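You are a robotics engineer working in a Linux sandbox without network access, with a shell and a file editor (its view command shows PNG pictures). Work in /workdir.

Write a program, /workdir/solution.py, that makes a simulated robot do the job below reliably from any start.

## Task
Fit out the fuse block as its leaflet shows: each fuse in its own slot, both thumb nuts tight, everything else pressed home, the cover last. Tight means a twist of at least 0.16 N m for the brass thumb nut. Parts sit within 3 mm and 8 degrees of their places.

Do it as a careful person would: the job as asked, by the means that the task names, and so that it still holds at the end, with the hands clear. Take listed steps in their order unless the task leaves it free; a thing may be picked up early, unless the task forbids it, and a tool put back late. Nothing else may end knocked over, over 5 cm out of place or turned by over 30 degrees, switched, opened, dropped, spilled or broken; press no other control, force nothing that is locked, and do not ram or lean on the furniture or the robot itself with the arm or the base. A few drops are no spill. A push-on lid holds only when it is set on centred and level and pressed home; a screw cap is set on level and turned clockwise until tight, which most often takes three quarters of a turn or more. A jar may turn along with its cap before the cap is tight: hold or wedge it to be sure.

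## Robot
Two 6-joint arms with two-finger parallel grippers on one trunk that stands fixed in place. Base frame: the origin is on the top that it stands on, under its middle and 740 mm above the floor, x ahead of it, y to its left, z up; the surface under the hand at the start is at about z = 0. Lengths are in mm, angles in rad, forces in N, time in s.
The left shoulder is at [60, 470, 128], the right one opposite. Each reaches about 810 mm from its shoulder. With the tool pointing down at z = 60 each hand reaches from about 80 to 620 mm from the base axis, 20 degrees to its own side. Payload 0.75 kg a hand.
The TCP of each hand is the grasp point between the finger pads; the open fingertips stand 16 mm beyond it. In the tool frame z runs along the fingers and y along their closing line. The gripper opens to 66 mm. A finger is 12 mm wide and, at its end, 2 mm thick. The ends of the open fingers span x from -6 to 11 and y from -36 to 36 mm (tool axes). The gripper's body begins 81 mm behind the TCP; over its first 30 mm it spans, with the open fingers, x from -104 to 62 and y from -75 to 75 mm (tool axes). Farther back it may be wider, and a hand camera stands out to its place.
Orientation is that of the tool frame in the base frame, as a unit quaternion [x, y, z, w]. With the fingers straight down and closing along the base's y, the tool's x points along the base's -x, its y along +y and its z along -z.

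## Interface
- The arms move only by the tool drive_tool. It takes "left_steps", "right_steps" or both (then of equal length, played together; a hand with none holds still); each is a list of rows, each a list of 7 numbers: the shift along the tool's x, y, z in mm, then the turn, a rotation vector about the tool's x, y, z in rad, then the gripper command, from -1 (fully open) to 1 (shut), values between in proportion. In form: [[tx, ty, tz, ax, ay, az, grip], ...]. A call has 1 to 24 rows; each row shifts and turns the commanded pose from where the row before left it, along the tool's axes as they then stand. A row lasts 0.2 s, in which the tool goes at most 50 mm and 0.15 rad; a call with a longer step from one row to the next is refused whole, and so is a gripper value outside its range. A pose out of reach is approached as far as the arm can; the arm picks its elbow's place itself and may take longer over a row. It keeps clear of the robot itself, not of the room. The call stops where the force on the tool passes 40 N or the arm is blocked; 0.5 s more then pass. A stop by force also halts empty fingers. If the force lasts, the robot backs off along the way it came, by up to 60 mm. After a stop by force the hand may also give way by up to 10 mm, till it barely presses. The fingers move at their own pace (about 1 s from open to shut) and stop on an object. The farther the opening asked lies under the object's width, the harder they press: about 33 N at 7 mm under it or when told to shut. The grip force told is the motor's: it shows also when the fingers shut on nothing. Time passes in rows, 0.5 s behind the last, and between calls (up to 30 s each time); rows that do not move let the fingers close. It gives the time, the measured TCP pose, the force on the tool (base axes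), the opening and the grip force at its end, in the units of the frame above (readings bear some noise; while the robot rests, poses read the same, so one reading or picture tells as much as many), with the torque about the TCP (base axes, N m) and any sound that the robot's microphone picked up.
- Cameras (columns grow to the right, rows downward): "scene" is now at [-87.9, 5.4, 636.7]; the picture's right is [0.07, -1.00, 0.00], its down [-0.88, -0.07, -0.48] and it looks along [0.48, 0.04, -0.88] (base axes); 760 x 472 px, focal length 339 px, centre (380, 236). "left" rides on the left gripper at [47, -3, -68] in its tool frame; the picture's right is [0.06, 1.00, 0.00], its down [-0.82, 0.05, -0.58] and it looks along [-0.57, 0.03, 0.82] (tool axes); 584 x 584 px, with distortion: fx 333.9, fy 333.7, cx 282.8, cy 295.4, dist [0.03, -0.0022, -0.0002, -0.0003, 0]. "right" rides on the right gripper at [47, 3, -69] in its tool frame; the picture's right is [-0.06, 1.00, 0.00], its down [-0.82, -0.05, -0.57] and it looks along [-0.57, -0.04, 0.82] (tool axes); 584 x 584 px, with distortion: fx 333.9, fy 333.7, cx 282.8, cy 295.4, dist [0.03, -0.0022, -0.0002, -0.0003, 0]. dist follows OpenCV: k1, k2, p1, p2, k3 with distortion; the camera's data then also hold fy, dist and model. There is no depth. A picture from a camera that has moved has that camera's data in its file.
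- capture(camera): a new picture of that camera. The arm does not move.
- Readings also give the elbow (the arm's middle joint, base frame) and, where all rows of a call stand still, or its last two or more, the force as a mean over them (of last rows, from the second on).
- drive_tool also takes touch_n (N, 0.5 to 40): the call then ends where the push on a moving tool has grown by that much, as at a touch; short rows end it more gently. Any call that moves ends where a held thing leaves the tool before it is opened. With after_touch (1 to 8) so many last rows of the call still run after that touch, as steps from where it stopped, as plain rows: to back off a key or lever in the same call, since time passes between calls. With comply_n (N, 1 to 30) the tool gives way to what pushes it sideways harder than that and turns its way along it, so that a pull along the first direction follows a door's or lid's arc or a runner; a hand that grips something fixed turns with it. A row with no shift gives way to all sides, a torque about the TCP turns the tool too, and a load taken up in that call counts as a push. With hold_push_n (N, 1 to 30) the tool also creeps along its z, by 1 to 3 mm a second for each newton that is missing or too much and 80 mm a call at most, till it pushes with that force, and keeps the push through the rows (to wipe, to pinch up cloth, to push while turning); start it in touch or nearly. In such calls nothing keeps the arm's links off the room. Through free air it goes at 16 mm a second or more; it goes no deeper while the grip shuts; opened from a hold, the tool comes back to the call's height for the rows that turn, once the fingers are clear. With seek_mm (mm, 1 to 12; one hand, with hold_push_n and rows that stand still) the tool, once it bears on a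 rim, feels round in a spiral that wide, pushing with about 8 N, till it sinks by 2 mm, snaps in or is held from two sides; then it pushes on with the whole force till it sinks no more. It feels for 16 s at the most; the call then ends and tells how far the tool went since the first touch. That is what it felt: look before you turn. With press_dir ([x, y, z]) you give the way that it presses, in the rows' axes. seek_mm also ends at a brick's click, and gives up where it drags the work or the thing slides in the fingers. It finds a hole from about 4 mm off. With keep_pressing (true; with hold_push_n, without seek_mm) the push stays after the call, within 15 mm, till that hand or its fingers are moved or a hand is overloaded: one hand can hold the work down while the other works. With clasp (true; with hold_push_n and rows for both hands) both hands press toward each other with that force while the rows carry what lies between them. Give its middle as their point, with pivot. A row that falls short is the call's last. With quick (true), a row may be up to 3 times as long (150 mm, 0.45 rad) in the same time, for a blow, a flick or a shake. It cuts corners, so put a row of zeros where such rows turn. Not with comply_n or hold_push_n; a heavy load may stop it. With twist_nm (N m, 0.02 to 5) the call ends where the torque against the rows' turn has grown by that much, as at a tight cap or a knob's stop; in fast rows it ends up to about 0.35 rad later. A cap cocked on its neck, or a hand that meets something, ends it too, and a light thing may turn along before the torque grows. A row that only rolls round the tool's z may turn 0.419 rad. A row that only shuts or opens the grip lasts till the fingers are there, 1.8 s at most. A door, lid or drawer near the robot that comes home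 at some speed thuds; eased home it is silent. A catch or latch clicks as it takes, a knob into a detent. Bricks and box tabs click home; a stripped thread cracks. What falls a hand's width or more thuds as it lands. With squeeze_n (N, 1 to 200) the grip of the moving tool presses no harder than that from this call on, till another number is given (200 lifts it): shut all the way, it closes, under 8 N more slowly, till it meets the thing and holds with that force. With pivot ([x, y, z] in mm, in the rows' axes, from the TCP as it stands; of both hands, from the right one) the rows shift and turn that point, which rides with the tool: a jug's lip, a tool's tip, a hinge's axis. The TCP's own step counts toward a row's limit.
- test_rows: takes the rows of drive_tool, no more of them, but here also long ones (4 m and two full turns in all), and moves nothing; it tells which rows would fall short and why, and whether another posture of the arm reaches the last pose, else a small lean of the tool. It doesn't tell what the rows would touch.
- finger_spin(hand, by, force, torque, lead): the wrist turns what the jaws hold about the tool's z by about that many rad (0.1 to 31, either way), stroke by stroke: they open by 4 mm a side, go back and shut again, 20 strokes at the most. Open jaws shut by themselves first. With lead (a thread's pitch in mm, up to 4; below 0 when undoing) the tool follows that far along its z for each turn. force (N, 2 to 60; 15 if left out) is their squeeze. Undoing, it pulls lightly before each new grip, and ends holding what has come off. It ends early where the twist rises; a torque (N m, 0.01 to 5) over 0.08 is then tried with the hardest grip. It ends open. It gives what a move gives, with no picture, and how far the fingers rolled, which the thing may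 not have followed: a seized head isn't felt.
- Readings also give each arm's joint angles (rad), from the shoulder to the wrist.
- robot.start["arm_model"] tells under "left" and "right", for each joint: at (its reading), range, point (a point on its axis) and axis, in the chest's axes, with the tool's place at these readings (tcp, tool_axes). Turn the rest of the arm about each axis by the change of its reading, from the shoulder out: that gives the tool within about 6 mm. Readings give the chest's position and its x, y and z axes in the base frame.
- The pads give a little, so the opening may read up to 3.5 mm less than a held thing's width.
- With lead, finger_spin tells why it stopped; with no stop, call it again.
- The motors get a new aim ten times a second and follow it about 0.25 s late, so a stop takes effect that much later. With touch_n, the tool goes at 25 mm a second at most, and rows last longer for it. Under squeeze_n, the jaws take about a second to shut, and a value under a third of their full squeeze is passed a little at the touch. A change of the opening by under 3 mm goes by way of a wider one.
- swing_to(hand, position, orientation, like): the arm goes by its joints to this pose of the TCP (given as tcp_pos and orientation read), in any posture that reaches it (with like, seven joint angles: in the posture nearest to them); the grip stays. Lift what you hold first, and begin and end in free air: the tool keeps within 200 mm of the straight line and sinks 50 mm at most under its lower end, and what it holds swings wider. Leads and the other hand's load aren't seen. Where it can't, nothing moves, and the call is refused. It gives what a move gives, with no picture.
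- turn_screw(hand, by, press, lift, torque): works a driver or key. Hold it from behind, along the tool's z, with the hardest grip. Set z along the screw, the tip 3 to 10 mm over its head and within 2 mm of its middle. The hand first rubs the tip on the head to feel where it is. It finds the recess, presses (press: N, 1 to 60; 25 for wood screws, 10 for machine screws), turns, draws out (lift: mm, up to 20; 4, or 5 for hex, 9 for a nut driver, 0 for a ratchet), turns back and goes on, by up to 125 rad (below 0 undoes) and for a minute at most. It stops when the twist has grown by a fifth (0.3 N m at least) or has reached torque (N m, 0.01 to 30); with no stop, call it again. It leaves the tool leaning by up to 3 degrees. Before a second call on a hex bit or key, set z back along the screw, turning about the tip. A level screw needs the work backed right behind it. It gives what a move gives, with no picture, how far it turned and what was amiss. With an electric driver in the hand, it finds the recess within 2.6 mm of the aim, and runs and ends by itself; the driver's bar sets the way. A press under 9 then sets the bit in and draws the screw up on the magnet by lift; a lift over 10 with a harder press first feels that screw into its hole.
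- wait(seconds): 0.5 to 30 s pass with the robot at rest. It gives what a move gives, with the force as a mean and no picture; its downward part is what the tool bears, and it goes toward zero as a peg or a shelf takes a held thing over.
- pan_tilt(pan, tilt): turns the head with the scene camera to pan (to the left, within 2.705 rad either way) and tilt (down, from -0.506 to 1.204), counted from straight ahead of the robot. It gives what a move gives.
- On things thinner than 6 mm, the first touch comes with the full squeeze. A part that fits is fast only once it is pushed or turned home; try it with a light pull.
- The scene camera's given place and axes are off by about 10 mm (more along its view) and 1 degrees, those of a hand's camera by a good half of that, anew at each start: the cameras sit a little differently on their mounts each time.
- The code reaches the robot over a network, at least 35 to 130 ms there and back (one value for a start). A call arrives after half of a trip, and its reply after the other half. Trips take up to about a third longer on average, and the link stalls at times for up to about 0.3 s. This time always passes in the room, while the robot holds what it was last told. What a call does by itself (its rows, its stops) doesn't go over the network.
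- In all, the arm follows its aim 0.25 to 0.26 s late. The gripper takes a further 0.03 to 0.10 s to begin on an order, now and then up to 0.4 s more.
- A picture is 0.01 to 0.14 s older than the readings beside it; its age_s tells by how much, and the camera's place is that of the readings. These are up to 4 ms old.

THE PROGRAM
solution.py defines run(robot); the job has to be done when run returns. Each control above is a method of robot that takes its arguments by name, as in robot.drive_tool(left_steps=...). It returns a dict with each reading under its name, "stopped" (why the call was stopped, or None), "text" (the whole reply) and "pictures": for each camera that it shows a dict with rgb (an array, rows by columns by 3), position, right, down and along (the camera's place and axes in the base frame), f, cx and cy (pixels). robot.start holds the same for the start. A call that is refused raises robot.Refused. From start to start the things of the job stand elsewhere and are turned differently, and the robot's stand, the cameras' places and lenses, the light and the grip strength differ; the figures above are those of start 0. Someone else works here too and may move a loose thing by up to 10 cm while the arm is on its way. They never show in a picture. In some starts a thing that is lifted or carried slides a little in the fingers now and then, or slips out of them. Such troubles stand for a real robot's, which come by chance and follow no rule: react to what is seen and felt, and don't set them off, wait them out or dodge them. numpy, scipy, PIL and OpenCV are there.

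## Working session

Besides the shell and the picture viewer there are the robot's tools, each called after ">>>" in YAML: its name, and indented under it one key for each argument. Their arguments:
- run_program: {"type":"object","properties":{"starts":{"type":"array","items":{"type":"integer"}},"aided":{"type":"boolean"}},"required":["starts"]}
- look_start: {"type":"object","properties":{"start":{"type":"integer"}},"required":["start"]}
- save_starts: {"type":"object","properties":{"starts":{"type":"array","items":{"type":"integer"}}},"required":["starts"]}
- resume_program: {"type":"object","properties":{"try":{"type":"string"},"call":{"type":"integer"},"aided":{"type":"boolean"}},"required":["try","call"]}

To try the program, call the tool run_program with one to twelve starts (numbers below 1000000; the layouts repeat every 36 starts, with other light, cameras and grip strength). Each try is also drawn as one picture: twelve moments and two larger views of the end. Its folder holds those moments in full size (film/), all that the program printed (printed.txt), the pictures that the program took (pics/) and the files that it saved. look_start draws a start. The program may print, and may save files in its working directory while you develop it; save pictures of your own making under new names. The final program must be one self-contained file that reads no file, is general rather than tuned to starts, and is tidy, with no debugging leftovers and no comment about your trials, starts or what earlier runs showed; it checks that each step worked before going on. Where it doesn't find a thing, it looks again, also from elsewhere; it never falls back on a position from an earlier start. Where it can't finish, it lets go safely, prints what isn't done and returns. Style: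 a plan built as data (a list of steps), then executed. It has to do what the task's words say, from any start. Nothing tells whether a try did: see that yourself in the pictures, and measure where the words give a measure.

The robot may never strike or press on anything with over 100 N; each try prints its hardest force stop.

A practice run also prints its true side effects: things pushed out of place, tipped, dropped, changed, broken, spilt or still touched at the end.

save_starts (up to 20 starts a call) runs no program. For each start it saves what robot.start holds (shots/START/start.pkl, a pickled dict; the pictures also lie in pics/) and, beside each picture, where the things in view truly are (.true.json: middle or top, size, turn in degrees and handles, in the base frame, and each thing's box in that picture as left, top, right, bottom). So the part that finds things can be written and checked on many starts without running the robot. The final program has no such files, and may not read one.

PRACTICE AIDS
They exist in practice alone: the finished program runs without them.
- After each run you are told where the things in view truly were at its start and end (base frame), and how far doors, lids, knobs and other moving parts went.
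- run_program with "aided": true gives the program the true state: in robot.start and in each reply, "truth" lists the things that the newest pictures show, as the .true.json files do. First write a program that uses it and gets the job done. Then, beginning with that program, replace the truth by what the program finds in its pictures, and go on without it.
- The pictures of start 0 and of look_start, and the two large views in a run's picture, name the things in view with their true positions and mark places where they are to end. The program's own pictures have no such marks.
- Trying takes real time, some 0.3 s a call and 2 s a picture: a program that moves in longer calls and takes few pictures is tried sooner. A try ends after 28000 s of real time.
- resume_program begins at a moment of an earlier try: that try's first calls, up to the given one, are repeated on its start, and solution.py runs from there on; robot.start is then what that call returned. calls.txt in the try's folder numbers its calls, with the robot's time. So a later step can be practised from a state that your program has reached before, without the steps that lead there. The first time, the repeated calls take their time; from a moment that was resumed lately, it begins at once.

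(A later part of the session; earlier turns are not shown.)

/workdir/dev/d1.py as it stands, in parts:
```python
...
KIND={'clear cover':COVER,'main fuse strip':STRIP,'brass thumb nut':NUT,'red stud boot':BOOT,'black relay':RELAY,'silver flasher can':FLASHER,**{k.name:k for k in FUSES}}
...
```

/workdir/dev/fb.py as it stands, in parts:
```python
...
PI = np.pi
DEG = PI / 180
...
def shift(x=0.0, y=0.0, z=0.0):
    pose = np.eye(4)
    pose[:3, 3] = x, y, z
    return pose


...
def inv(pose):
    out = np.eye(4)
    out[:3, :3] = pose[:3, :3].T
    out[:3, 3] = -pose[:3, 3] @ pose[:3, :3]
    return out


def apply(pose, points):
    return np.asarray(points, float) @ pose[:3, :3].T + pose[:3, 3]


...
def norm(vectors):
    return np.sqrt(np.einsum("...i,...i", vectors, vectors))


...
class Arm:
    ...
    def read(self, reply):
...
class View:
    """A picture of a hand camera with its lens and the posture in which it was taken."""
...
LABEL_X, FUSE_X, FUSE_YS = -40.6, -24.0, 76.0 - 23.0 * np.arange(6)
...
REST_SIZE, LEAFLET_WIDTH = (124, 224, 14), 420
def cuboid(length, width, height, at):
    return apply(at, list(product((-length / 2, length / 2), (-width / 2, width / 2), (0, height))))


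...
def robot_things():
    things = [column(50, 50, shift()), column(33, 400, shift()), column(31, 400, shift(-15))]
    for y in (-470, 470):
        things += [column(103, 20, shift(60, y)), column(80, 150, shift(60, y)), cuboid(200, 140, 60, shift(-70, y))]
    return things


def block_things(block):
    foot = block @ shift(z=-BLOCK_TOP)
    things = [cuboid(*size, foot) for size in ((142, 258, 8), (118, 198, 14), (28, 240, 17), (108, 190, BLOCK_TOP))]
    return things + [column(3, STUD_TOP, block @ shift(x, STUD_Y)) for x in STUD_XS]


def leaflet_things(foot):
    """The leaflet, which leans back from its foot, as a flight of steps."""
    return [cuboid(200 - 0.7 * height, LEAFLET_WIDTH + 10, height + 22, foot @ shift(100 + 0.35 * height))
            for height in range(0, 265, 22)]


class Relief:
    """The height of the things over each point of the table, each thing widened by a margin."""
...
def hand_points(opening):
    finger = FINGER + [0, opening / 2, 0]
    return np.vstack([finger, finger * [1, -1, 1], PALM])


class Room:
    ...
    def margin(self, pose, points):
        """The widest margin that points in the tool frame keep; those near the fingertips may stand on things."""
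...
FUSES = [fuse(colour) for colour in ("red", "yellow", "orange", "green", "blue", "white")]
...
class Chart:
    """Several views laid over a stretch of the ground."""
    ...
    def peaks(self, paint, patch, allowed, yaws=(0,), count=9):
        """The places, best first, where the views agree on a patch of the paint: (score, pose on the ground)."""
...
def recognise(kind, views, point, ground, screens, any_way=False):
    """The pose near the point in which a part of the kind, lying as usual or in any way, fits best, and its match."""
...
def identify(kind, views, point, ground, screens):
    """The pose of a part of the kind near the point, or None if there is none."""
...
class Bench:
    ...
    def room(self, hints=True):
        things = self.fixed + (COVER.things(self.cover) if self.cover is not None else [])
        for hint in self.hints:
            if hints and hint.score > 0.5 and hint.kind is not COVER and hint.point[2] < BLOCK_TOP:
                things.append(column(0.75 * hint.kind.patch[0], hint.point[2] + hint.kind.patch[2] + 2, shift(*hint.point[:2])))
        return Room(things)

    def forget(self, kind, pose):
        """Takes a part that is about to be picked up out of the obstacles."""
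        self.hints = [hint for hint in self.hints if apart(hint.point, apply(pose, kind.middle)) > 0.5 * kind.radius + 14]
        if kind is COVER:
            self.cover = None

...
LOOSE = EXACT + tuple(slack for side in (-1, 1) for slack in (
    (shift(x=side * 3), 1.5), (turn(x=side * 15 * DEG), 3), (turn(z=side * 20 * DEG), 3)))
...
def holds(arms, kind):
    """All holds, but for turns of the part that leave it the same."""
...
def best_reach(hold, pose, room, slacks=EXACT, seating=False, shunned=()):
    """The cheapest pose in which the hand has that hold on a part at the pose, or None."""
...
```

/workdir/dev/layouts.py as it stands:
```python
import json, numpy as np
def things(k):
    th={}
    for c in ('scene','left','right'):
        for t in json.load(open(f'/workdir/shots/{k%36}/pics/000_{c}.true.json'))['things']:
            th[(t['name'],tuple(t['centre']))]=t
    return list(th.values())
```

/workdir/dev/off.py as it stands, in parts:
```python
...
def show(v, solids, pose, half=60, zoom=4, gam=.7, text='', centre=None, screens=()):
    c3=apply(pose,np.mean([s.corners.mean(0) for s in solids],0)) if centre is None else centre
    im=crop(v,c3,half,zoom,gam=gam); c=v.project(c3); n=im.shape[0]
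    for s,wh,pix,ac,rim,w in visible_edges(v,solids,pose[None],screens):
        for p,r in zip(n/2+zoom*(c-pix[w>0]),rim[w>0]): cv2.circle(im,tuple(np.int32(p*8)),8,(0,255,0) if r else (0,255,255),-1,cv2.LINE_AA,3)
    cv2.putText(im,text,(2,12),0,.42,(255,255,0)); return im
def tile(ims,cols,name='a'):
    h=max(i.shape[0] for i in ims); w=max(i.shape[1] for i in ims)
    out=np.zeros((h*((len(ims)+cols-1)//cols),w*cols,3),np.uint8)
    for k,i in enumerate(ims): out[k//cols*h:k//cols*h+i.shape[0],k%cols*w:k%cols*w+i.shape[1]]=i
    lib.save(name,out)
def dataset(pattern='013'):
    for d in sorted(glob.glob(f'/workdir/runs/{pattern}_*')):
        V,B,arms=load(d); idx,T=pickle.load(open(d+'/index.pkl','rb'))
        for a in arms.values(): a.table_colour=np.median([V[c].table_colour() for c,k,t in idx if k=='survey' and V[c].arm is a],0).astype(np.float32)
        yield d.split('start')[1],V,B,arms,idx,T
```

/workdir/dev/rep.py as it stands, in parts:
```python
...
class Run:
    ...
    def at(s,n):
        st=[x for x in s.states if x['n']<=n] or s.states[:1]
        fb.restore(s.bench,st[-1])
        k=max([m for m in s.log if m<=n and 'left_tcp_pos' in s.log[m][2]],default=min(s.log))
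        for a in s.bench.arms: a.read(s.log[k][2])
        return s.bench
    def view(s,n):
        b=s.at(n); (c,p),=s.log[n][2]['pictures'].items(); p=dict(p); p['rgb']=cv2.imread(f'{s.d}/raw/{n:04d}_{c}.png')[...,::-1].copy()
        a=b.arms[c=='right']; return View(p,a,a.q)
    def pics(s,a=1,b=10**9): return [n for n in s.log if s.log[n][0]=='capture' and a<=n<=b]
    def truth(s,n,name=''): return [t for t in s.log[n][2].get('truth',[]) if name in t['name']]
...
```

View /workdir/view/a.png

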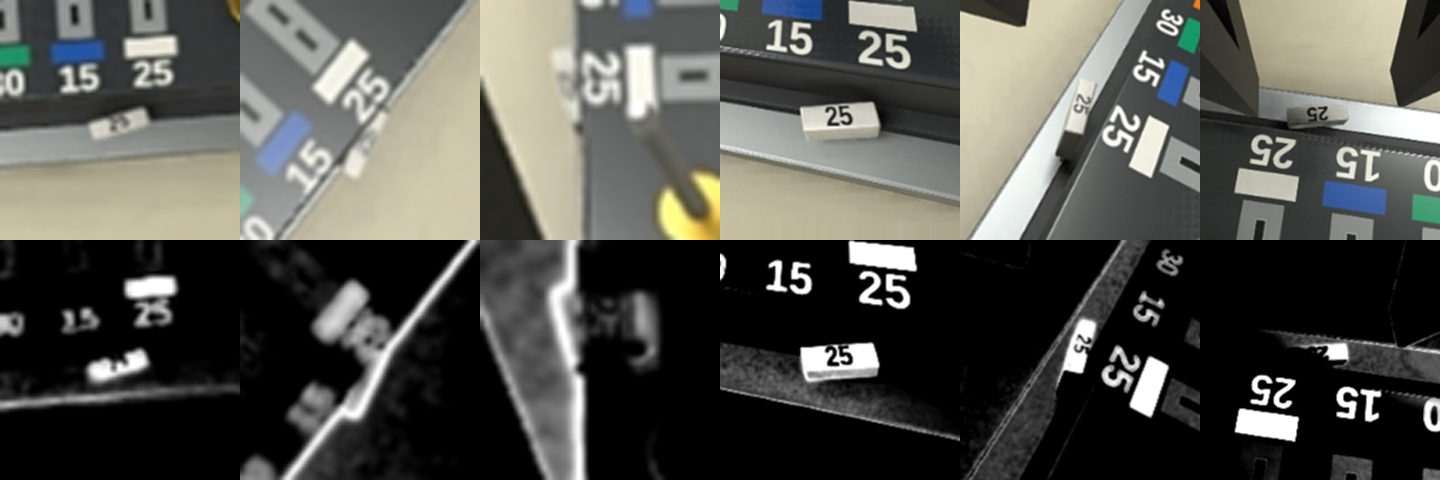

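```bash
cd /workdir/dev; sed -n 50,80p off.py; cat f3.py; cat e3.py
```

```text
    c3=apply(pose,np.mean([s.corners.mean(0) for s in solids],0)) if centre is None else centre
    im=crop(v,c3,half,zoom,gam=gam); c=v.project(c3); n=im.shape[0]
    for s,wh,pix,ac,rim,w in visible_edges(v,solids,pose[None],screens):
        for p,r in zip(n/2+zoom*(c-pix[w>0]),rim[w>0]): cv2.circle(im,tuple(np.int32(p*8)),8,(0,255,0) if r else (0,255,255),-1,cv2.LINE_AA,3)
    cv2.putText(im,text,(2,12),0,.42,(255,255,0)); return im
def tile(ims,cols,name='a'):
    h=max(i.shape[0] for i in ims); w=max(i.shape[1] for i in ims)
    out=np.zeros((h*((len(ims)+cols-1)//cols),w*cols,3),np.uint8)
    for k,i in enumerate(ims): out[k//cols*h:k//cols*h+i.shape[0],k%cols*w:k%cols*w+i.shape[1]]=i
    lib.save(name,out)
def dataset(pattern='013'):
    for d in sorted(glob.glob(f'/workdir/runs/{pattern}_*')):
        V,B,arms=load(d); idx,T=pickle.load(open(d+'/index.pkl','rb'))
        for a in arms.values(): a.table_colour=np.median([V[c].table_colour() for c,k,t in idx if k=='survey' and V[c].arm is a],0).astype(np.float32)
        yield d.split('start')[1],V,B,arms,idx,T
from d1 import *
for s,V,B,arms,idx,T in dataset():
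    vs=[V[c] for c,k,t in idx if k=='survey']
    tr={}
    for t in T: tr.setdefault(t['name'],[]).append(np.array(t['centre']))
    B=shift(z=-2)@B
    th=robot_things()+block_things(B)
    ch=Chart(vs,Relief(th),(-60,-640),(700,640)); X=ch.points
    lf=ch.peaks('paper',(12,LEAFLET_WIDTH,6),(X[...,0]>B[0,3]+90)&(X[...,0]<600),np.arange(-6,7,1.5)*DEG,2)
    rs=ch.peaks('wood',REST_SIZE,1,count=1)[0]
    th+=leaflet_things(lf[0][1]@shift(-10))+[cuboid(*REST_SIZE,rs[1])]
    g=Relief(th); ch=Chart(vs,g,(-60,-640),(700,640))
    ok=(ch.points[...,2]<15)&(np.minimum(*[norm(ch.points[...,:2]-[60,y]) for y in (-470,470)])<670)&(Relief(robot_things(),15)(ch.points)==0)
    scr=[box(108,190,8-40,0,at=B)]
    for n in ('black relay','silver flasher can'):
        k=KIND[n]; o=[]; t0=time.time()
        for sc,p in ch.peaks(k.paint,k.patch,ok,count=10):
            near=sorted(vs,key=lambda v:norm(v.pose[:3,3]-p[:3,3])+1000*(not v.shows(v.project(p[:3,3]+[0,0,20]),25)))[:3]
            pose,m=recognise(k,near,p[:3,3],g,scr)
            d=min([norm(p[:2,3]-t[:2]) for t in tr.get(n,[])],default=999)
            d2=min([norm(p[:2,3]-t[:2]) for nn in ('black relay','silver flasher can') for t in tr.get(nn,[])],default=999)
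            o.append(f"{sc:.2f}/{m:.2f}"+('*' if d<18 else '+' if d2<18 else ' '))
        print(s,n[:8],len(tr.get(n,[])),*o,round(time.time()-t0))
from d1 import *
from layouts import things
import json, fb
class R: pass
def bench_for(k):
    r=R(); r.start=pickle.load(open(f'/workdir/shots/{k}/start.pkl','rb'))
    b=Bench(r,[s.kind for s in PLAN]); parts=[]
    B,F=pickle.load(open('/workdir/dev/places.pkl','rb'))[k]
    b.calibration.block=B; b.fixed+=block_things(B)+leaflet_things(F)
    for t in things(k):
        c=np.array(t['centre'],float); n=t['name']
        if n=='fuse block' or 'block' in n: b.calibration.block=shift(c[0],c[1],40); b.fixed+=block_things(b.block)
        elif n=='xleaflet': b.fixed+=leaflet_things(shift(c[0],c[1])@turn(z=wrap(t['yaw']*DEG,PI/2))@shift(-96))
        elif n=='fuse rest': b.fixed.append(cuboid(*REST_SIZE,shift(c[0],c[1])))
        elif n in KIND:
            kd=KIND[n]; yaw=t['yaw']*DEG+(0 if kd is COVER else PI/2)
            p=kd.laid(np.r_[c[:2],0],turn(z=yaw)@kd.lies[0]); odd=kd in FUSES and (abs(c[2]-3)>0.6 or t['tilt']!=90)
            parts.append((kd,p,odd)); b.hints.append(Hint(kd,0.8,np.r_[c[:2],0]))
            if kd is COVER: b.cover=p
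    return b,parts
def desc(hold,reach):
    return f"{hold.arm.side[0]}{np.arccos(min(1,-reach.tool[2,2]))/DEG:.0f}/{reach.cost:.1f}"
if __name__=='__main__':
  for k in map(int,sys.argv[1:]):
    b,parts=bench_for(k); o=[]; t0=time.time()
    if b.block is None: print(k,'no block',[t['name'] for t in things(k)]); continue
    for st in PLAN:
        seat=b.block@st.seat; c=[p for p in parts if p[0] is st.kind]
        if c:
            kd,p,odd=c[0]; parts[:]=[x for x in parts if x is not c[0]]; s=kd.name[:3]+('?' if odd else '')+':'
            for _ in range(4):
                b.forget(kd,p)
                pl=plan_pick(b,b.room(),kd,p,seat,[])
                if not pl: s+='FAIL' if not odd else 'x'; break
                h,r,stage=pl; s+=desc(h,r)
                if stage is None: s+='>'+desc(h,best_reach(h,seat,b.room(),seating=True))[1:]; break
                s+='B' if stage[2,3]>30 else 'T'; p=stage
            o.append(s)
        b.fixed+=st.kind.things(seat@shift(z=-NUT_THREAD*(st.kind is NUT)))
    print(k,b.block[:2,3],*o,round(time.time()-t0),flush=True)
```

```bash
cd /workdir/dev; cat > g2.py <<'E'
from d1 import *
import fb
orig=View.paint
def opened(self,name):
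    new=name not in self.paints
    p=orig(self,name)
    if new and name=='white' and OPEN: self.paints[name]=p=cv2.morphologyEx(p,cv2.MORPH_OPEN,np.ones((3,3),np.uint8))
    return p
View.paint=opened
for s,V,B,arms,idx,T in dataset():
    vs=[V[c] for c,k,t in idx if k=='survey']
    tr={}
    for t in T: tr.setdefault(t['name'],[]).append(np.array(t['centre']))
    B=shift(z=-2)@B
    th=robot_things()+block_things(B)
    ch=Chart(vs,Relief(th),(-60,-640),(700,640)); X=ch.points
    lf=ch.peaks('paper',(12,LEAFLET_WIDTH,6),(X[...,0]>B[0,3]+90)&(X[...,0]<600),np.arange(-6,7,1.5)*DEG,2)
    rs=ch.peaks('wood',REST_SIZE,1,count=1)[0]
    th+=leaflet_things(lf[0][1]@shift(-10))+[cuboid(*REST_SIZE,rs[1])]
    g=Relief(th); ch=Chart(vs,g,(-40,-585),(660,585))
    ok=(ch.points[...,2]<18)&(np.minimum(*[norm(ch.points[...,:2]-[60,y]) for y in (-470,470)])<690)&(Relief(robot_things(),12)(ch.points)==0)
    for n in ['white fuse']+[k.name for k in FUSES[:5] if k.name in tr and tr[k.name][0][2]>4]:
        k=KIND[n]
        for OPEN in (0,1)[:1+(n=='white fuse')]:
            for v in vs: v.paints.pop('white',None)
            o=[]
            for patch,yaws in (((13,13,5),(0,)),((19,6,18),np.arange(6)*PI/6)):
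                for sc,p in ch.peaks(k.paint,patch,ok,yaws,count=6):
                    d=min([norm(p[:2,3]-t[:2]) for t in tr.get(n,[])],default=999)
                    o.append(f"{sc:.2f}"+('*' if d<18 else ' '))
                o.append('|')
            print(s,n[:6],OPEN,tr.get(n),*o,flush=True)
E
python3 g2.py
```

```text
0 white  0 [array([105., -23.,   3.])] 0.69* 0.36  0.29  0.25  0.25  0.25  | 0.69* 0.42  0.41  0.40  0.36  0.33  |
0 white  1 [array([105., -23.,   3.])] 0.70* 0.36  0.29  0.23  0.21  0.20  | 0.71* 0.41  0.41  0.40  0.36  0.33  |
0 blue f 0 [array([213., 140.,   8.])] 0.80* | 0.47* 0.13  |
13 white  0 [array([233., -73.,  18.])] 0.31  0.31  0.30  0.29  0.26  0.22  | 0.71  0.70  0.48* 0.45  0.39  0.37  |
13 white  1 [array([233., -73.,  18.])] 0.31  0.29  0.29  0.26  0.22  0.22  | 0.71  0.70  0.42* 0.39  0.36  0.34  |
14 white  0 [array([437., 441.,   3.])] 0.82* 0.37  0.31  0.29  0.29  0.27  | 0.68* 0.45  0.41  0.41  0.40  0.39  |
14 white  1 [array([437., 441.,   3.])] 0.83* 0.38  0.31  0.29  0.29  0.24  | 0.67* 0.45  0.41  0.41  0.40  0.38  |
14 yellow 0 [array([207., 138.,  10.])] 0.50  0.41* 0.39  | 0.44  0.27  0.24* 0.12  0.05  |
17 white  0 [array([364.,  32.,   3.])] 0.75* 0.53  0.44  0.35  0.34  0.32  | 0.70  0.62  0.53  0.48  0.47* 0.42  |
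17 white  1 [array([364.,  32.,   3.])] 0.76* 0.53  0.44  0.36  0.34  0.32  | 0.70  0.60  0.52  0.48  0.47* 0.43  |
17 blue f 0 [array([323., -64.,   6.])] 0.67* | 0.35* 0.10* |
18 white  0 [array([448., 300.,   3.])] 0.76* 0.37  0.37  0.36  0.33  0.31  | 0.76  0.63  0.61* 0.50  0.49  0.47  |
18 white  1 [array([448., 300.,   3.])] 0.75* 0.38  0.36  0.36  0.33  0.31  | 0.76  0.63  0.60* 0.49  0.48  0.47  |
21 white  0 [array([126., 236.,   3.])] 0.70* 0.27  0.27  0.25  0.24  0.21  | 0.39* 0.34  0.34  0.34  0.28  0.28  |
21 white  1 [array([126., 236.,   3.])] 0.69* 0.25  0.23  0.22  0.22  0.21  | 0.39* 0.34  0.33  0.32  0.28  0.27  |
21 red fu 0 [array([209., 239.,   8.])] 0.88  0.83  0.75* | 0.62  0.49* 0.46  0.16  0.14  0.07  |
21 green  0 [array([165., 194.,   7.])] 0.77* | 0.47* 0.16* 0.09  0.06  |
24 white  0 [array([ 386., -119.,    3.])] 0.79* 0.56  0.48  0.34  0.34  0.31  | 0.70  0.54  0.41  0.40  0.40* 0.38  |
24 white  1 [array([ 386., -119.,    3.])] 0.80* 0.56  0.48  0.34  0.33  0.31  | 0.70  0.53  0.39* 0.39  0.37  0.35  |
24 red fu 0 [array([168.,  -9.,   7.])] 0.89  0.88  0.81* | 0.82* 0.64  0.44  |
30 white  0 [array([234., -23.,  18.])] 0.66  0.42  0.27* 0.25  0.25  0.24  | 0.74  0.72  0.71  0.62  0.50* 0.46  |
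30 white  1 [array([234., -23.,  18.])] 0.66  0.42  0.30* 0.24  0.23  0.23  | 0.74  0.71  0.71  0.60  0.48* 0.45  |
34 white  0 [array([279., 167.,   3.])] 0.83* 0.36  0.29  0.28  0.26  0.25  | 0.38  0.36* 0.32  0.28  0.27  0.27  |
34 white  1 [array([279., 167.,   3.])] 0.84* 0.29  0.28  0.25  0.24  0.20  | 0.36* 0.33  0.27  0.26  0.26  0.24  |
34 yellow 0 [array([170.,  91.,   9.])] 0.67* 0.51  0.40  | 0.39  0.37  0.35* 0.16  0.13  0.12  |
7 white  0 [array([456., 202.,   3.])] 0.84* 0.58  0.48  0.36  0.35  0.32  | 0.66  0.61  0.59* 0.47  0.44  0.43  |
7 white  1 [array([456., 202.,   3.])] 0.84* 0.58  0.48  0.36  0.33  0.32  | 0.66  0.61  0.59* 0.44  0.43  0.40  |
7 yellow 0 [array([339.,  11.,  10.])] 0.57  0.52  0.52* | 0.57  0.40* 0.35  0.16  0.09  0.05  |
7 orange 0 [array([207.,  21.,  11.])] 0.76* 0.24  0.24  0.13  0.13  0.11  | 0.75* 0.15  0.14  0.13  0.11  0.10  |
```

```bash
cd /workdir; cut -c1-200 runs/027_start0/out.txt | sed -n 7,40p; for s in 16 17 21 24 5; do echo == $s; grep -E "free|level|plan|pick|hover|shut|put|SETB|seek|in hand|truth" runs/027_start$s/out.txt | cut -c1-170 | head -44; done
```

```text
  44   83.0 ===== blue fuse at (-24, -16) cpu 38 real 198 MB 299
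  44   83.0 look at blue fuse [202. 140.   0.] 0.7514111
  48  119.7 level blue fuse [215.15 136.41   6.29] 0.374
  48  119.7 free [216.13 139.75   6.87] [0.71 0.7  0.03] 0.616
  48  119.7 plan blue fuse 34 25.311
  48  119.7 pick left [204.45 146.98  22.81] z [-0.04 -0.5  -0.86] x [-1.    0.03  0.03] 26 10.59 [0.96 0.05 2.38 0.93 0.39 0.2 ]
  51  131.3 hover left [-0.63 -0.43  0.  ] -2.255 0.543
  54  135.6 down [ 1.51 -1.77  1.55]
  57  138.8 shut [ 2.12 -0.79  1.64] 4.2 32.7
  57  138.8 SETBACK the fingers stand 4.2 mm apart on the blue fuse
  59  141.4 look at blue fuse [202.15 140.22   0.  ] 1
  63  149.8 level blue fuse [214.72 131.27  11.95] 0.229
  63  149.8 free [217.69 137.42  15.2 ] [-0.95 -0.09 -0.31] 0.461
 117  275.0 look at blue fuse [204. 138.   0.] 0.35303804
 121  291.1 level blue fuse [212.25 140.91   9.7 ] 0.215
 121  291.1 free [217.42 138.8   13.16] [-0.97 -0.08 -0.21] 0.457
 121  291.1 look at blue fuse [188.88 -10.49  40.  ] 0.1188197
 126  306.5 SETBACK no blue fuse is to be seen
 127  313.2 END cpu 87 real 445
== 16
  49  124.9 level white fuse [ 158.71 -202.18    4.4 ] 0.516
  49  124.9 free [ 158.08 -201.98    8.35] [-0.52  0.85 -0.05] 0.635
  49  124.9 plan white fuse 37 20.299
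  49  124.9 pick right [ 156.04 -182.42   21.25] z [ 0.28 -0.07 -0.96] x [-0.09 -0.99  0.05] 26 6.122 [ 1.43  0.1   2.23 -0.37  0.86  0.25]
  52  136.1 hover right [-0.32 -0.47  0.  ] -1.14 0.585
  56  141.6 shut [ 1.12  4.41 -0.24] 18.3 33.5
  57  143.2 put right [262.62 -62.14  43.  ] 0.138
  64  152.3 level white fuse [262.84 -59.53  42.95] 0.645
  64  152.3 plan white fuse 66 11.064
  64  152.3 pick left [262.43 -32.22  53.94] z [ 0.01 -0.71 -0.71] x [ 0.01 -0.71  0.71] 33 5.388 [1.05 0.42 1.79 1.1  0.41 1.7 ]
  68  164.8 hover left [ 0.44 -1.18  0.  ] -0.691 0.55
  72  170.2 shut [-2.78 -0.13  2.11] 17.9 32.8
  76  178.3 in hand 0.473 0.289
  76  178.3    truth white fuse [ 4.89 -0.79  0.49] 0 -90.0
  79  185.8    seek [-0.39  2.24 -0.57] [2.54 0.77 0.03] [-1.0, -4.3, -1.8] 17.9 snap
== 17
  49  121.9 level blue fuse [307.63 -62.3    4.49] 0.498
  49  121.9 free [309.11 -61.92  11.34] [-0.03  0.89 -0.46] 0.66
  49  121.9 plan blue fuse 4 30.301
  49  121.9 pick right [325.29 -58.76  19.45] z [-0.21 -0.07 -0.98] x [ 0.96  0.17 -0.22] 33 7.959 [ 0.94  0.73  1.19  0.11  1.41 -2.35]
  52  135.9 hover right [-1.29 -1.07  0.  ] 0.766 0.785
  57  142.2 shut [-3.01  2.07  1.89] 18.1 32.6
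  58  143.8 put right [ 490. -506.    3.] 0.691
  65  155.3 level blue fuse [ 491.31 -505.9     1.38] 0.789
  65  155.3 plan blue fuse 36 17.559
  65  155.3 pick right [ 490.69 -533.2    13.94] z [ 0.02  0.71 -0.71] x [0.02 0.71 0.71] 33 11.542 [-0.45  0.66  1.53  0.69  1.39  0.91]
  69  166.5 hover right [-0.34 -0.53  0.  ] -0.115 0.701
  76  175.3 shut [-3.08  0.03  4.23] 17.6 32.6
  79  182.0 in hand -0.381 0.416
  79  182.0    truth blue fuse [ 4.59 -0.25  0.24] 0 -90.0
  83  190.2    seek [-0.05  0.59 -0.71] [0.96 0.58 0.17] [1.1, 3.0, 3.1] 17.6 snap
== 21
  48  122.1 level green fuse [156.61 202.64   5.83] 0.49
  48  122.1 free [174.42 181.66  12.75] [-0.49  0.84 -0.23] 0.647
  48  122.1 plan green fuse 36 19.828
  48  122.1 pick left [162.65 186.31  22.67] z [ 0.33  0.35 -0.87] x [-0.73  0.68 -0.  ] 26 3.816 [ 1.44  0.27  2.06 -0.37  1.2   1.01]
  51  134.0 hover left [0.68 1.07 0.  ] 4.504 0.615
  56  140.8 shut [ 1.95 -0.54 -0.75] 18.0 30.0
  57  142.6 put left [265.18 136.33  43.  ] 3.614
  64  152.7 level green fuse [265.29 163.96  44.33] 0.682
  64  152.7 plan green fuse 46 11.491
  64  152.7 pick left [264.32 136.67  53.94] z [ 0.03  0.71 -0.71] x [0.03 0.71 0.71] 33 5.728 [ 1.15  0.71  1.29 -0.29  1.88 -0.34]
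  67  159.1 hover left [0.75 0.35 0.  ] 0.946 0.722
  71  164.7 shut [-3.07  0.89  2.92] 17.9 30.0
  74  171.0 in hand 0.355 0.521
  74  171.0    truth green fuse [ 2.18  0.62 -0.53] 1 -90.0
  77  178.2    seek [-0.02  3.49 -1.07] [ 2.14  0.51 -0.07] [0.5, -1.8, 0.8] 17.9 snap
  86  196.0 level red fuse [ 360.51 -230.      5.13] 0.355
  86  196.0 free [ 354.95 -236.45    7.46] [-1.   -0.04  0.06] 0.446
  91  211.0 level red fuse [216.15 245.94  10.66] 0.407
  91  211.0 free [215.82 242.82   3.18] [0.53 0.69 0.49] 0.654
  91  211.0 plan red fuse 30 11.722
  91  211.0 pick left [198.15 233.77  23.04] z [ 0.33 -0.05 -0.94] x [0.54 0.83 0.14] 33 5.719 [ 1.23 -0.08  2.48 -0.47  0.66 -0.45]
  94  223.8 hover left [0.43 0.78 0.  ] -0.844 0.702
  98  229.6 shut [-1.07  0.31 -0.85] 17.9 29.8
 102  239.0 in hand 3.032 0.461
 102  239.0    truth red fuse [ 0.93 -1.64 -2.49] 14 93.0
 105  245.7    seek [ 0.2  -0.31  0.34] [-0.2  -0.56 -0.24] [0.6, -1.6, 1.9] 18.0 snap
== 24
  49  120.4 level red fuse [ 367.6  -257.74    4.88] 0.348
  49  120.4 free [ 370.18 -254.84    7.84] [-0.99 -0.13  0.  ] 0.452
  53  132.1 level red fuse [ 186.63 -311.14    5.25] 0.284
  53  132.1 free [ 186.76 -324.8    10.6 ] [-0.91 -0.4  -0.06] 0.404
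  57  143.9 level red fuse [179.11  -7.77   6.48] 0.496
  57  143.9 free [177.73  -9.11  11.97] [ 0.02  0.87 -0.5 ] 0.682
  57  143.9 plan red fuse 18 19.916
  57  143.9 pick right [161.09  -7.68  19.43] z [ 0.25 -0.04 -0.97] x [-0.96  0.07 -0.26] 33 4.233 [ 1.47  0.56  1.51 -0.32  1.11  1.63]
  60  158.9 hover right [ 0.79  0.44 -0.  ] 1.037 0.674
  64  164.3 shut [-3.52 -1.46  0.94] 17.8 33.6
  65  165.9 put right [267.19 -60.56  43.  ] 0.745
  72  176.1 level red fuse [267.06 -59.25  43.72] 0.717
  72  176.1 plan red fuse 64 10.832
  72  176.1 pick left [267.65 -31.95  53.94] z [-0.02 -0.71 -0.71] x [-0.02 -0.71  0.71] 33 5.358 [1.02 0.43 1.79 1.13 0.44 1.65]
  76  188.4 hover left [-0.13  1.67  0.  ] 1.24 0.685
  80  193.8 shut [-1.77  2.05  3.32] 17.9 32.5
  84  202.2 in hand -0.369 0.615
  84  202.2    truth red fuse [-0.33 -3.28  0.16] 1 -90.0
  87  213.7    seek [ 0.16  6.63 -1.48] [ 4.62  0.41 -0.07] [0.3, -5.4, -0.9] 17.9 
  93  220.3 in hand -3.031 0.668
  93  220.3    truth red fuse [-0.06 -0.84  3.8 ] 11 -90.0
  96  241.0    seek [-2.27  7.15 -0.49] [ 1.85  0.41 -1.09] [0.3, 0.2, 1.9] 18.0 
 102  247.6 in hand -2.672 0.517
 102  247.6    truth red fuse [-0.19  3.34  5.04] 47 -90.0
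 107  263.1    seek [ 9.07 -0.54  1.88] [ 1.23  0.13 -0.04] [-0.1, 0.7, -0.6] 18.0 
 110  267.8 SETBACK the red fuse does not go home
 110  267.8 put left [455. 389.   3.] 4.367
 121  288.2 level red fuse [453.19 391.78   2.58] 0.699
 121  288.2 plan red fuse 41 14.219
 121  288.2 pick left [453.32 379.49  17.5 ] z [-0.  0. -1.] x [ 0.01 -1.   -0.  ] 33 0.123 [0.21 0.35 1.84 0.05 0.96 1.76]
 124  299.4 hover left [-0.49 -0.53  0.  ] 0.402 0.587
 128  304.6 shut [1.12 0.69 0.34] 17.8 32.8
 129  306.1 put left [267.19 -60.56  43.  ] 0.25
 137  320.1 level red fuse [268.23 -33.62  44.95] 0.558
 137  320.1 free [268.59 -60.86  47.03] [-0.19  0.98 -0.02] 0.663
 137  320.1 plan red fuse 66 13.712
 137  320.1 pick left [265.86 -35.57  56.99] z [ 0.16 -0.72 -0.68] x [-0.11 -0.7   0.71] 33 8.238 [1.1  0.39 1.86 1.2  0.19 1.54]
 141  331.8 hover left [-0.21  0.36  0.  ] -1.258 0.673
 145  337.2 shut [-4.05  1.31  1.97] 17.7 33.0
 149  345.0 in hand -0.318 0.537
 149  345.0    truth red fuse [-0.57 -3.4  -0.07] 2 -89.0
 154  353.7    seek [-0.39  2.84 -0.12] [2.55 0.28 0.05] [0.1, -2.5, -0.1] 17.7 snap
== 5
  49  120.2 level green fuse [ 246.66 -174.63   12.3 ] 0.735
  49  120.2 plan green fuse 16 17.02
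  49  120.2 pick right [ 249.99 -159.29   25.5 ] z [ 0.  0. -1.] x [-0.21 -0.98 -0.  ] 33 2.851 [ 1.04  0.23  1.99 -0.02  0.88 -0.3 ]
  52  131.1 hover right [-0.12  0.01  0.  ] -0.497 0.721
  56  136.2 shut [-3.25 -1.74  0.46] 18.0 33.6
  57  137.8 put right [314.14 -15.05  43.  ] 0.197
  64  147.0 level green fuse [316.11 -15.22  42.98] 0.724
  64  147.0 plan green fuse 56 10.961
  64  147.0 pick left [316.54  12.08  53.94] z [-0.01 -0.71 -0.71] x [-0.01 -0.71  0.71] 33 5.295 [0.9  0.41 1.82 1.07 0.53 1.55]
  68  159.4 hover left [-1.34  0.55  0.  ] 0.323 0.718
  74  166.7 shut [-2.47  1.76  2.72] 17.7 33.1
  78  175.2 in hand -0.518 0.471
  78  175.2    truth green fuse [3.29 2.01 0.03] 1 -90.0
  81  189.8    seek [-0.05  2.81 -1.09] [ 1.87  0.14 -0.16] [0.3, -3.1, -2.0] 17.7 snap
```

```bash
cd /workdir/dev; cat > g3.py <<'E'
from rep import *
import re
for d in sorted(glob.glob('/workdir/runs/02[67]_*'))+sorted(glob.glob(sys.argv[1])) if len(sys.argv)>1 else sorted(glob.glob('/workdir/runs/02[67]_*')):
    L=open(d+'/out.txt').read().splitlines(); r=Run(d)
    num=lambda s:np.array([float(x) for x in re.findall(r'-?\d+\.?\d*(?:e-?\d+)?',s)])
    step=None
    for i,l in enumerate(L):
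        if '=====' in l: step=l.split('=====')[1].split(' at ')[0].strip(); seat=num(l.split(' at ')[1])[:2]
        if ' shut ' in l: shut=num(l.split('shut')[1])[:3]
        if step and step.endswith('fuse') and ' truth ' in l and 'insert' in L[i+2]:
            n=int(l.split()[0]); te=num(l.split('fuse')[1]); here=num(L[i+1].split('here')[-1]) if 'here' in L[i+1] else np.zeros(6)
            z=num(L[i+2].split('[')[1])[:3]; side=L[i+2].split()[3]
            last=max(m for m in r.log if r.log[m][2].get('truth') and r.truth(m,step)); t=np.array(r.truth(last,step)[0]['centre'],float)
            b=r.at(n); mine=apply(b.block,[FUSE_X,FUSE_YS[[k.name for k in FUSES].index(step)],3])+here[:3]*[1,1,0]
            err=te[:3]-(t-mine); sg=np.sign(z[1])
            inh=num(L[i-1].split('in hand')[1])
            six=num(L[i+4].split('[')[1]); sk=num(L[i+5].split('[')[1]); dt=float(L[i+5].split()[1])-float(L[i+4].split()[1])
            print(d[-11:].replace('_start',' ').ljust(9),step[:3],side[0],'z',z[1:],'shut',shut[[0,2]].round(1),'inh',inh.round(1),'err',(err*[1,sg,1]).round(1),'tilt',te[3],'six',six,'seek',sk,round(dt,1),L[i+5][-4:])
E
python3 g3.py | cut -c1-230
```

```text
/026 0    whi l z [-0.71 -0.71] shut [-3.3  1.5] inh [-0.9  0.4] err [-0.1  1.3 -1.1] tilt 1.0 six [0.12 1.18 7.82] seek [-0.06  2.62  1.07] 5.6 snap
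/026 2    whi r z [-0.71 -0.71] shut [-3.1  2.7] inh [-1.2  0.5] err [-0.3  0.1  1.7] tilt 1.0 six [-1.13 -1.76  6.41] seek [-0.21  0.46 -0.63] 6.8 snap
/026 2    blu l z [-0.71 -0.71] shut [-2.6  2.9] inh [-0.5  0.5] err [-0.5  0.3 -0.2] tilt 1.0 six [0.64 0.42 7.88] seek [-0.22  2.76 -0.05] 3.6 snap
/026 2    gre l z [-0.71 -0.71] shut [-3.2  2.7] inh [-0.6  0.5] err [-0.4  0.6  0. ] tilt 1.0 six [-1.62 -0.76  6.23] seek [-0.53  0.8  -0.4 ] 4.2 snap
/026 2    ora l z [-0.71 -0.71] shut [-3.3  2.4] inh [-0.2  0.7] err [-0.3  0.2 -0.1] tilt 1.0 six [-0.24 -0.6   6.93] seek [-0.47  1.33 -0.37] 3.9 snap
/026 2    yel l z [-0.71 -0.71] shut [-3.5  2.2] inh [-0.5  0.6] err [ 0.4 -0.3 -0.2] tilt 1.0 six [0.76 0.57 5.96] seek [-0.21  1.45  0.09] 5.7 snap
/026 2    red l z [-0.71 -0.71] shut [2.8 3.2] inh [-0.1  0.6] err [-0.  -0.5  0.4] tilt 1.0 six [-0.36 -0.03  6.36] seek [ 0.2  -1.61 -0.98] 3.4 snap
/026 3    whi l z [-0.71 -0.71] shut [-2.   4.3] inh [-0.6  0.4] err [ 0.4 -0.   1.2] tilt 1.0 six [ 1.33 -1.29  6.12] seek [-0.09  3.3  -2.01] 3.3 snap
/026 3    blu l z [-0.71 -0.71] shut [-2.8  3.7] inh [-0.6  0.5] err [-0.  -0.2  0.6] tilt 2.0 six [-0.72 -0.08  6.76] seek [-0.71  2.79 -0.79] 3.5 snap
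/026 3    gre l z [-0.71 -0.71] shut [-4.   2.4] inh [-0.4  0.5] err [ 0.  -0.3  0.2] tilt 2.0 six [-0.41  0.46  7.07] seek [-0.39  1.66  0.39] 3.4 snapTraceback (most recent call last):
  File "/workdir/dev/g3.py", line 17, in <module>
    six=num(L[i+4].split('[')[1]); sk=num(L[i+5].split('[')[1]); dt=float(L[i+5].split()[1])-float(L[i+4].split()[1])
            ~~~~~~~~~~~~~~~~~^^^
IndexError: list index out of range
```

```bash
cd /workdir/dev; python3 - <<'E'
s=open('g3.py').read()
s=s.replace("six=num(L[i+4]","rest=[x for x in L[i+3:i+12] if 'STOP' not in x and 'HEARD' not in x]; L[i+4],L[i+5]=rest[1],rest[2]\n            if '[' not in L[i+4] or '[' not in L[i+5]: continue\n            six=num(L[i+4]")
open('g3.py','w').write(s)
E
python3 g3.py | cut -c1-230 | tail -n +11
```

```text
/026 3    ora l z [-0.71 -0.71] shut [-4.6  2.1] inh [0.4 0.6] err [ 0.8 -0.  -0.2] tilt 2.0 six [ 1.66 -1.36 -9.21  0.26] seek [162.92  74.57  40.     0.78] 0.0 9004
/026 3    ora l z [-0.71 -0.71] shut [-3.   3.6] inh [-0.4  0.7] err [0.1 0.2 0.9] tilt 2.0 six [-0.64  0.08  6.29] seek [-0.99  3.35 -0.86] 4.2 snap
/026 3    yel l z [-0.71 -0.71] shut [-2.7  3.8] inh [-0.1  0.6] err [ 0.  -0.2  1. ] tilt 2.0 six [1.3  0.48 6.84] seek [-0.55  1.8  -0.58] 2.9 snap
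/026 3    red l z [-0.71 -0.71] shut [-4.3  2.1] inh [-0.4  0.6] err [ 0.8 -0.6  0. ] tilt 2.0 six [-0.14  0.25  7.5 ] seek [-0.69  1.54  1.01] 4.3 snap
027 13    whi r z [-0.26 -0.97] shut [ 5.2 -1.6] inh [-0.1  0.2] err [ 0.8  2.9 -0.5] tilt 4.0 six [-1.91 -1.21  6.76] seek [-1.02 -7.96  0.45] 17.9 7.7 
027 13    whi r z [-0.26 -0.97] shut [ 5.2 -1.6] inh [7.2 0.2] err [0.6 0.4 1.7] tilt 63.0 six [-0.1   0.35  4.77] seek [-4.4  -0.53 -0.89] 18.4 7.7 
027 13    whi r z [-0.26 -0.97] shut [ 5.2 -1.6] inh [7.1 0.2] err [0.7 0.2 1.4] tilt 71.0 six [0.26 0.21 5.95] seek [ 1.94 -0.15 -0.76] 18.3 7.7 
027 13    whi r z [ 0.71 -0.71] shut [2.8 2.9] inh [4.5 0.4] err [ 0.4 -0.   1.4] tilt 1.0 six [-1.17 -1.    8.34] seek [-0.37 -3.49  1.48] 3.4 snap
027 16    whi l z [-0.71 -0.71] shut [-2.8  2.1] inh [0.5 0.3] err [-0.1  1.   0.5] tilt 0.0 six [ 0.3  -0.68  6.31] seek [-0.39  2.24 -0.57] 3.8 snap
027 17    blu r z [-0.71 -0.71] shut [-3.1  4.2] inh [-0.4  0.4] err [ 0.2 -1.7  0.2] tilt 0.0 six [-0.43 -0.38  6.11] seek [-0.05  0.59 -0.71] 3.8 snap
027 21    gre l z [-0.71 -0.71] shut [-3.1  2.9] inh [0.4 0.5] err [ 0.6 -0.1 -0.5] tilt 1.0 six [-1.02 -0.25  6.2 ] seek [-0.02  3.49 -1.07] 3.4 snap
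027 21    red l z [ 0.71 -0.71] shut [-1.1 -0.8] inh [3.  0.5] err [-0.  -1.4 -2.5] tilt 14.0 six [0.88 0.14 7.66] seek [ 0.2  -0.31  0.34] 3.0 snap
027 24    red l z [-0.71 -0.71] shut [-1.8  3.3] inh [-0.4  0.6] err [ 0.4  0.7 -0.8] tilt 1.0 six [-1.16 -0.18  6.59] seek [ 0.16  6.63 -1.48] 8.1 7.9 
027 24    red l z [-0.71 -0.71] shut [-1.8  3.3] inh [-3.   0.7] err [ 0.7 -1.8  2.8] tilt 11.0 six [-0.83 -0.1   6.29] seek [-2.27  7.15 -0.49] 17.4 8.0 
027 24    red l z [-0.71 -0.71] shut [-1.8  3.3] inh [-2.7  0.5] err [ 0.7 -5.8  4. ] tilt 47.0 six [ 0.49 -0.83  4.47] seek [ 9.07 -0.54  1.88] 11.5 8.0 
027 24    red l z [-0.71 -0.71] shut [-4.  2.] inh [-0.3  0.5] err [-0.   1.1 -1.1] tilt 2.0 six [-0.1   0.12  7.6 ] seek [-0.39  2.84 -0.12] 3.3 snap
/027 5    gre l z [-0.71 -0.71] shut [-2.5  2.7] inh [-0.5  0.5] err [-0.1  0.7 -1. ] tilt 1.0 six [ 0.24 -1.78  6.74] seek [-0.05  2.81 -1.09] 11.0 snap
/027 7    ora l z [-0.71 -0.71] shut [-3.3  2.1] inh [0.2 0.7] err [-0.2  0.2 -0.1] tilt 1.0 six [ 0.17 -0.77  6.81] seek [-0.34  0.5  -0.6 ] 3.7 snap
/027 7    yel r z [ 0.71 -0.71] shut [-2.4  3.2] inh [-0.9  0.5] err [-0.5 -0.4  1. ] tilt 1.0 six [-0.64 -0.4   7.1 ] seek [ 0.6   2.19 -0.91] 3.5 snap
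/027 7    red l z [-0.71 -0.71] shut [-3.   2.3] inh [-0.1  0.7] err [0.9 0.9 0.8] tilt 1.0 six [-0.28  0.57  5.87] seek [-0.04  2.21 -0.77] 3.4 snap
```

```bash
cd /workdir/dev; cat > g4.py <<'E'
from rep import *
r=Run('027_start0'); k=FUSES[4]
vs=[r.view(n) for n in r.pics(45,48)]; b=r.at(48)
pose=identify(k,vs,np.array([202,140,0.]),Relief(b.fixed),b.screens); print(pose, apply(inv(b.block),apply(pose,k.middle)))
ims=[show(v,k.shape,pose,half=60,zoom=3) for v in vs+[r.view(51)]]
vs2=[r.view(n) for n in r.pics(60,63)]
p2,m=recognise(k,vs2,np.array([204,140,0.]),Relief(b.fixed),b.screens,any_way=True); print(p2,m)
ims+=[show(v,k.shape,p2,half=60,zoom=3) for v in vs2]
print(r.truth(63,'blue'))
tile(ims,5)
b.forget(k,pose); room=b.room()
out=[(re.cost,h.arm.side,h.width,re.opening,re.tool[:3,2],re.tool[:3,1],room.margin(re.tool,hand_points(re.opening)),re.tool[:3,3]) for h in holds(b.arms,k) if (re:=best_reach(h,pose,room,LOOSE))]
for o in sorted(out,key=lambda o:o[0])[:14]: print(*o)
E
python3 g4.py
```

```text
[[  0.01   0.01  -1.   216.17]
 [ -0.71   0.71   0.   140.08]
 [  0.71   0.71   0.01   7.84]
 [  0.     0.     0.     1.  ]] [-35.27 134.49 -32.02]
[[  0.24  -0.03  -0.97 217.52]
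 [  0.09  -0.99   0.05 138.69]
 [ -0.97  -0.1   -0.23  13.07]
 [  0.     0.     0.     1.  ]] 0.479667575217409
[{'name': 'blue fuse', 'centre': [213.0, 138.0, 10.0], 'size': [6.0, 19.0, 20.0], 'yaw': -92.0, 'tilt': 90, 'foot_top_z': [0.0, 19.0]}]
6.965292931118368 left 20 34 [-0.01 -0.   -1.  ] [ 1.   -0.   -0.01] 4 [206.3  136.92  25.69]
6.965292931118368 left 20 34 [-0.01 -0.   -1.  ] [ 1.   -0.   -0.01] 4 [206.3  136.92  25.69]
7.137473119687383 left 20 34 [-0.01 -0.   -1.  ] [-1.    0.    0.01] 4 [206.31 143.32  25.68]
7.137473119687388 left 20 34 [-0.01 -0.   -1.  ] [-1.    0.    0.01] 4 [206.31 143.32  25.68]
7.738978519877711 left 20 34 [-0.01 -0.26 -0.97] [ 1.   -0.   -0.01] 4 [206.31 137.62  25.93]
7.738978519877718 left 20 34 [-0.01 -0.26 -0.97] [ 1.   -0.   -0.01] 4 [206.31 137.62  25.93]
7.788964840680598 left 20 34 [-0.01 -0.26 -0.97] [-1.    0.    0.01] 4 [206.3  143.8   24.28]
7.788964840680601 left 20 34 [-0.01 -0.26 -0.97] [-1.    0.    0.01] 4 [206.3  143.8   24.28]
7.986296437525069 left 20 34 [-0.01 -0.5  -0.87] [ 1.   -0.   -0.01] 4 [206.32 141.5   24.98]
7.986296437525071 left 20 34 [-0.01 -0.5  -0.87] [ 1.   -0.   -0.01] 4 [206.32 141.5   24.98]
8.070879131880975 left 20 34 [-0.01 -0.5  -0.87] [-1.    0.    0.01] 4 [206.29 147.04  21.82]
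8.070879131880975 left 20 34 [-0.01 -0.5  -0.87] [-1.    0.    0.01] 4 [206.29 147.04  21.82]
8.673832102604546 left 20 34 [-0.01  0.26 -0.97] [ 1.   -0.   -0.01] 1 [206.3  136.43  20.94]
8.67383210260455 left 20 34 [-0.01  0.26 -0.97] [ 1.   -0.   -0.01] 1 [206.3  136.43  20.94]
```

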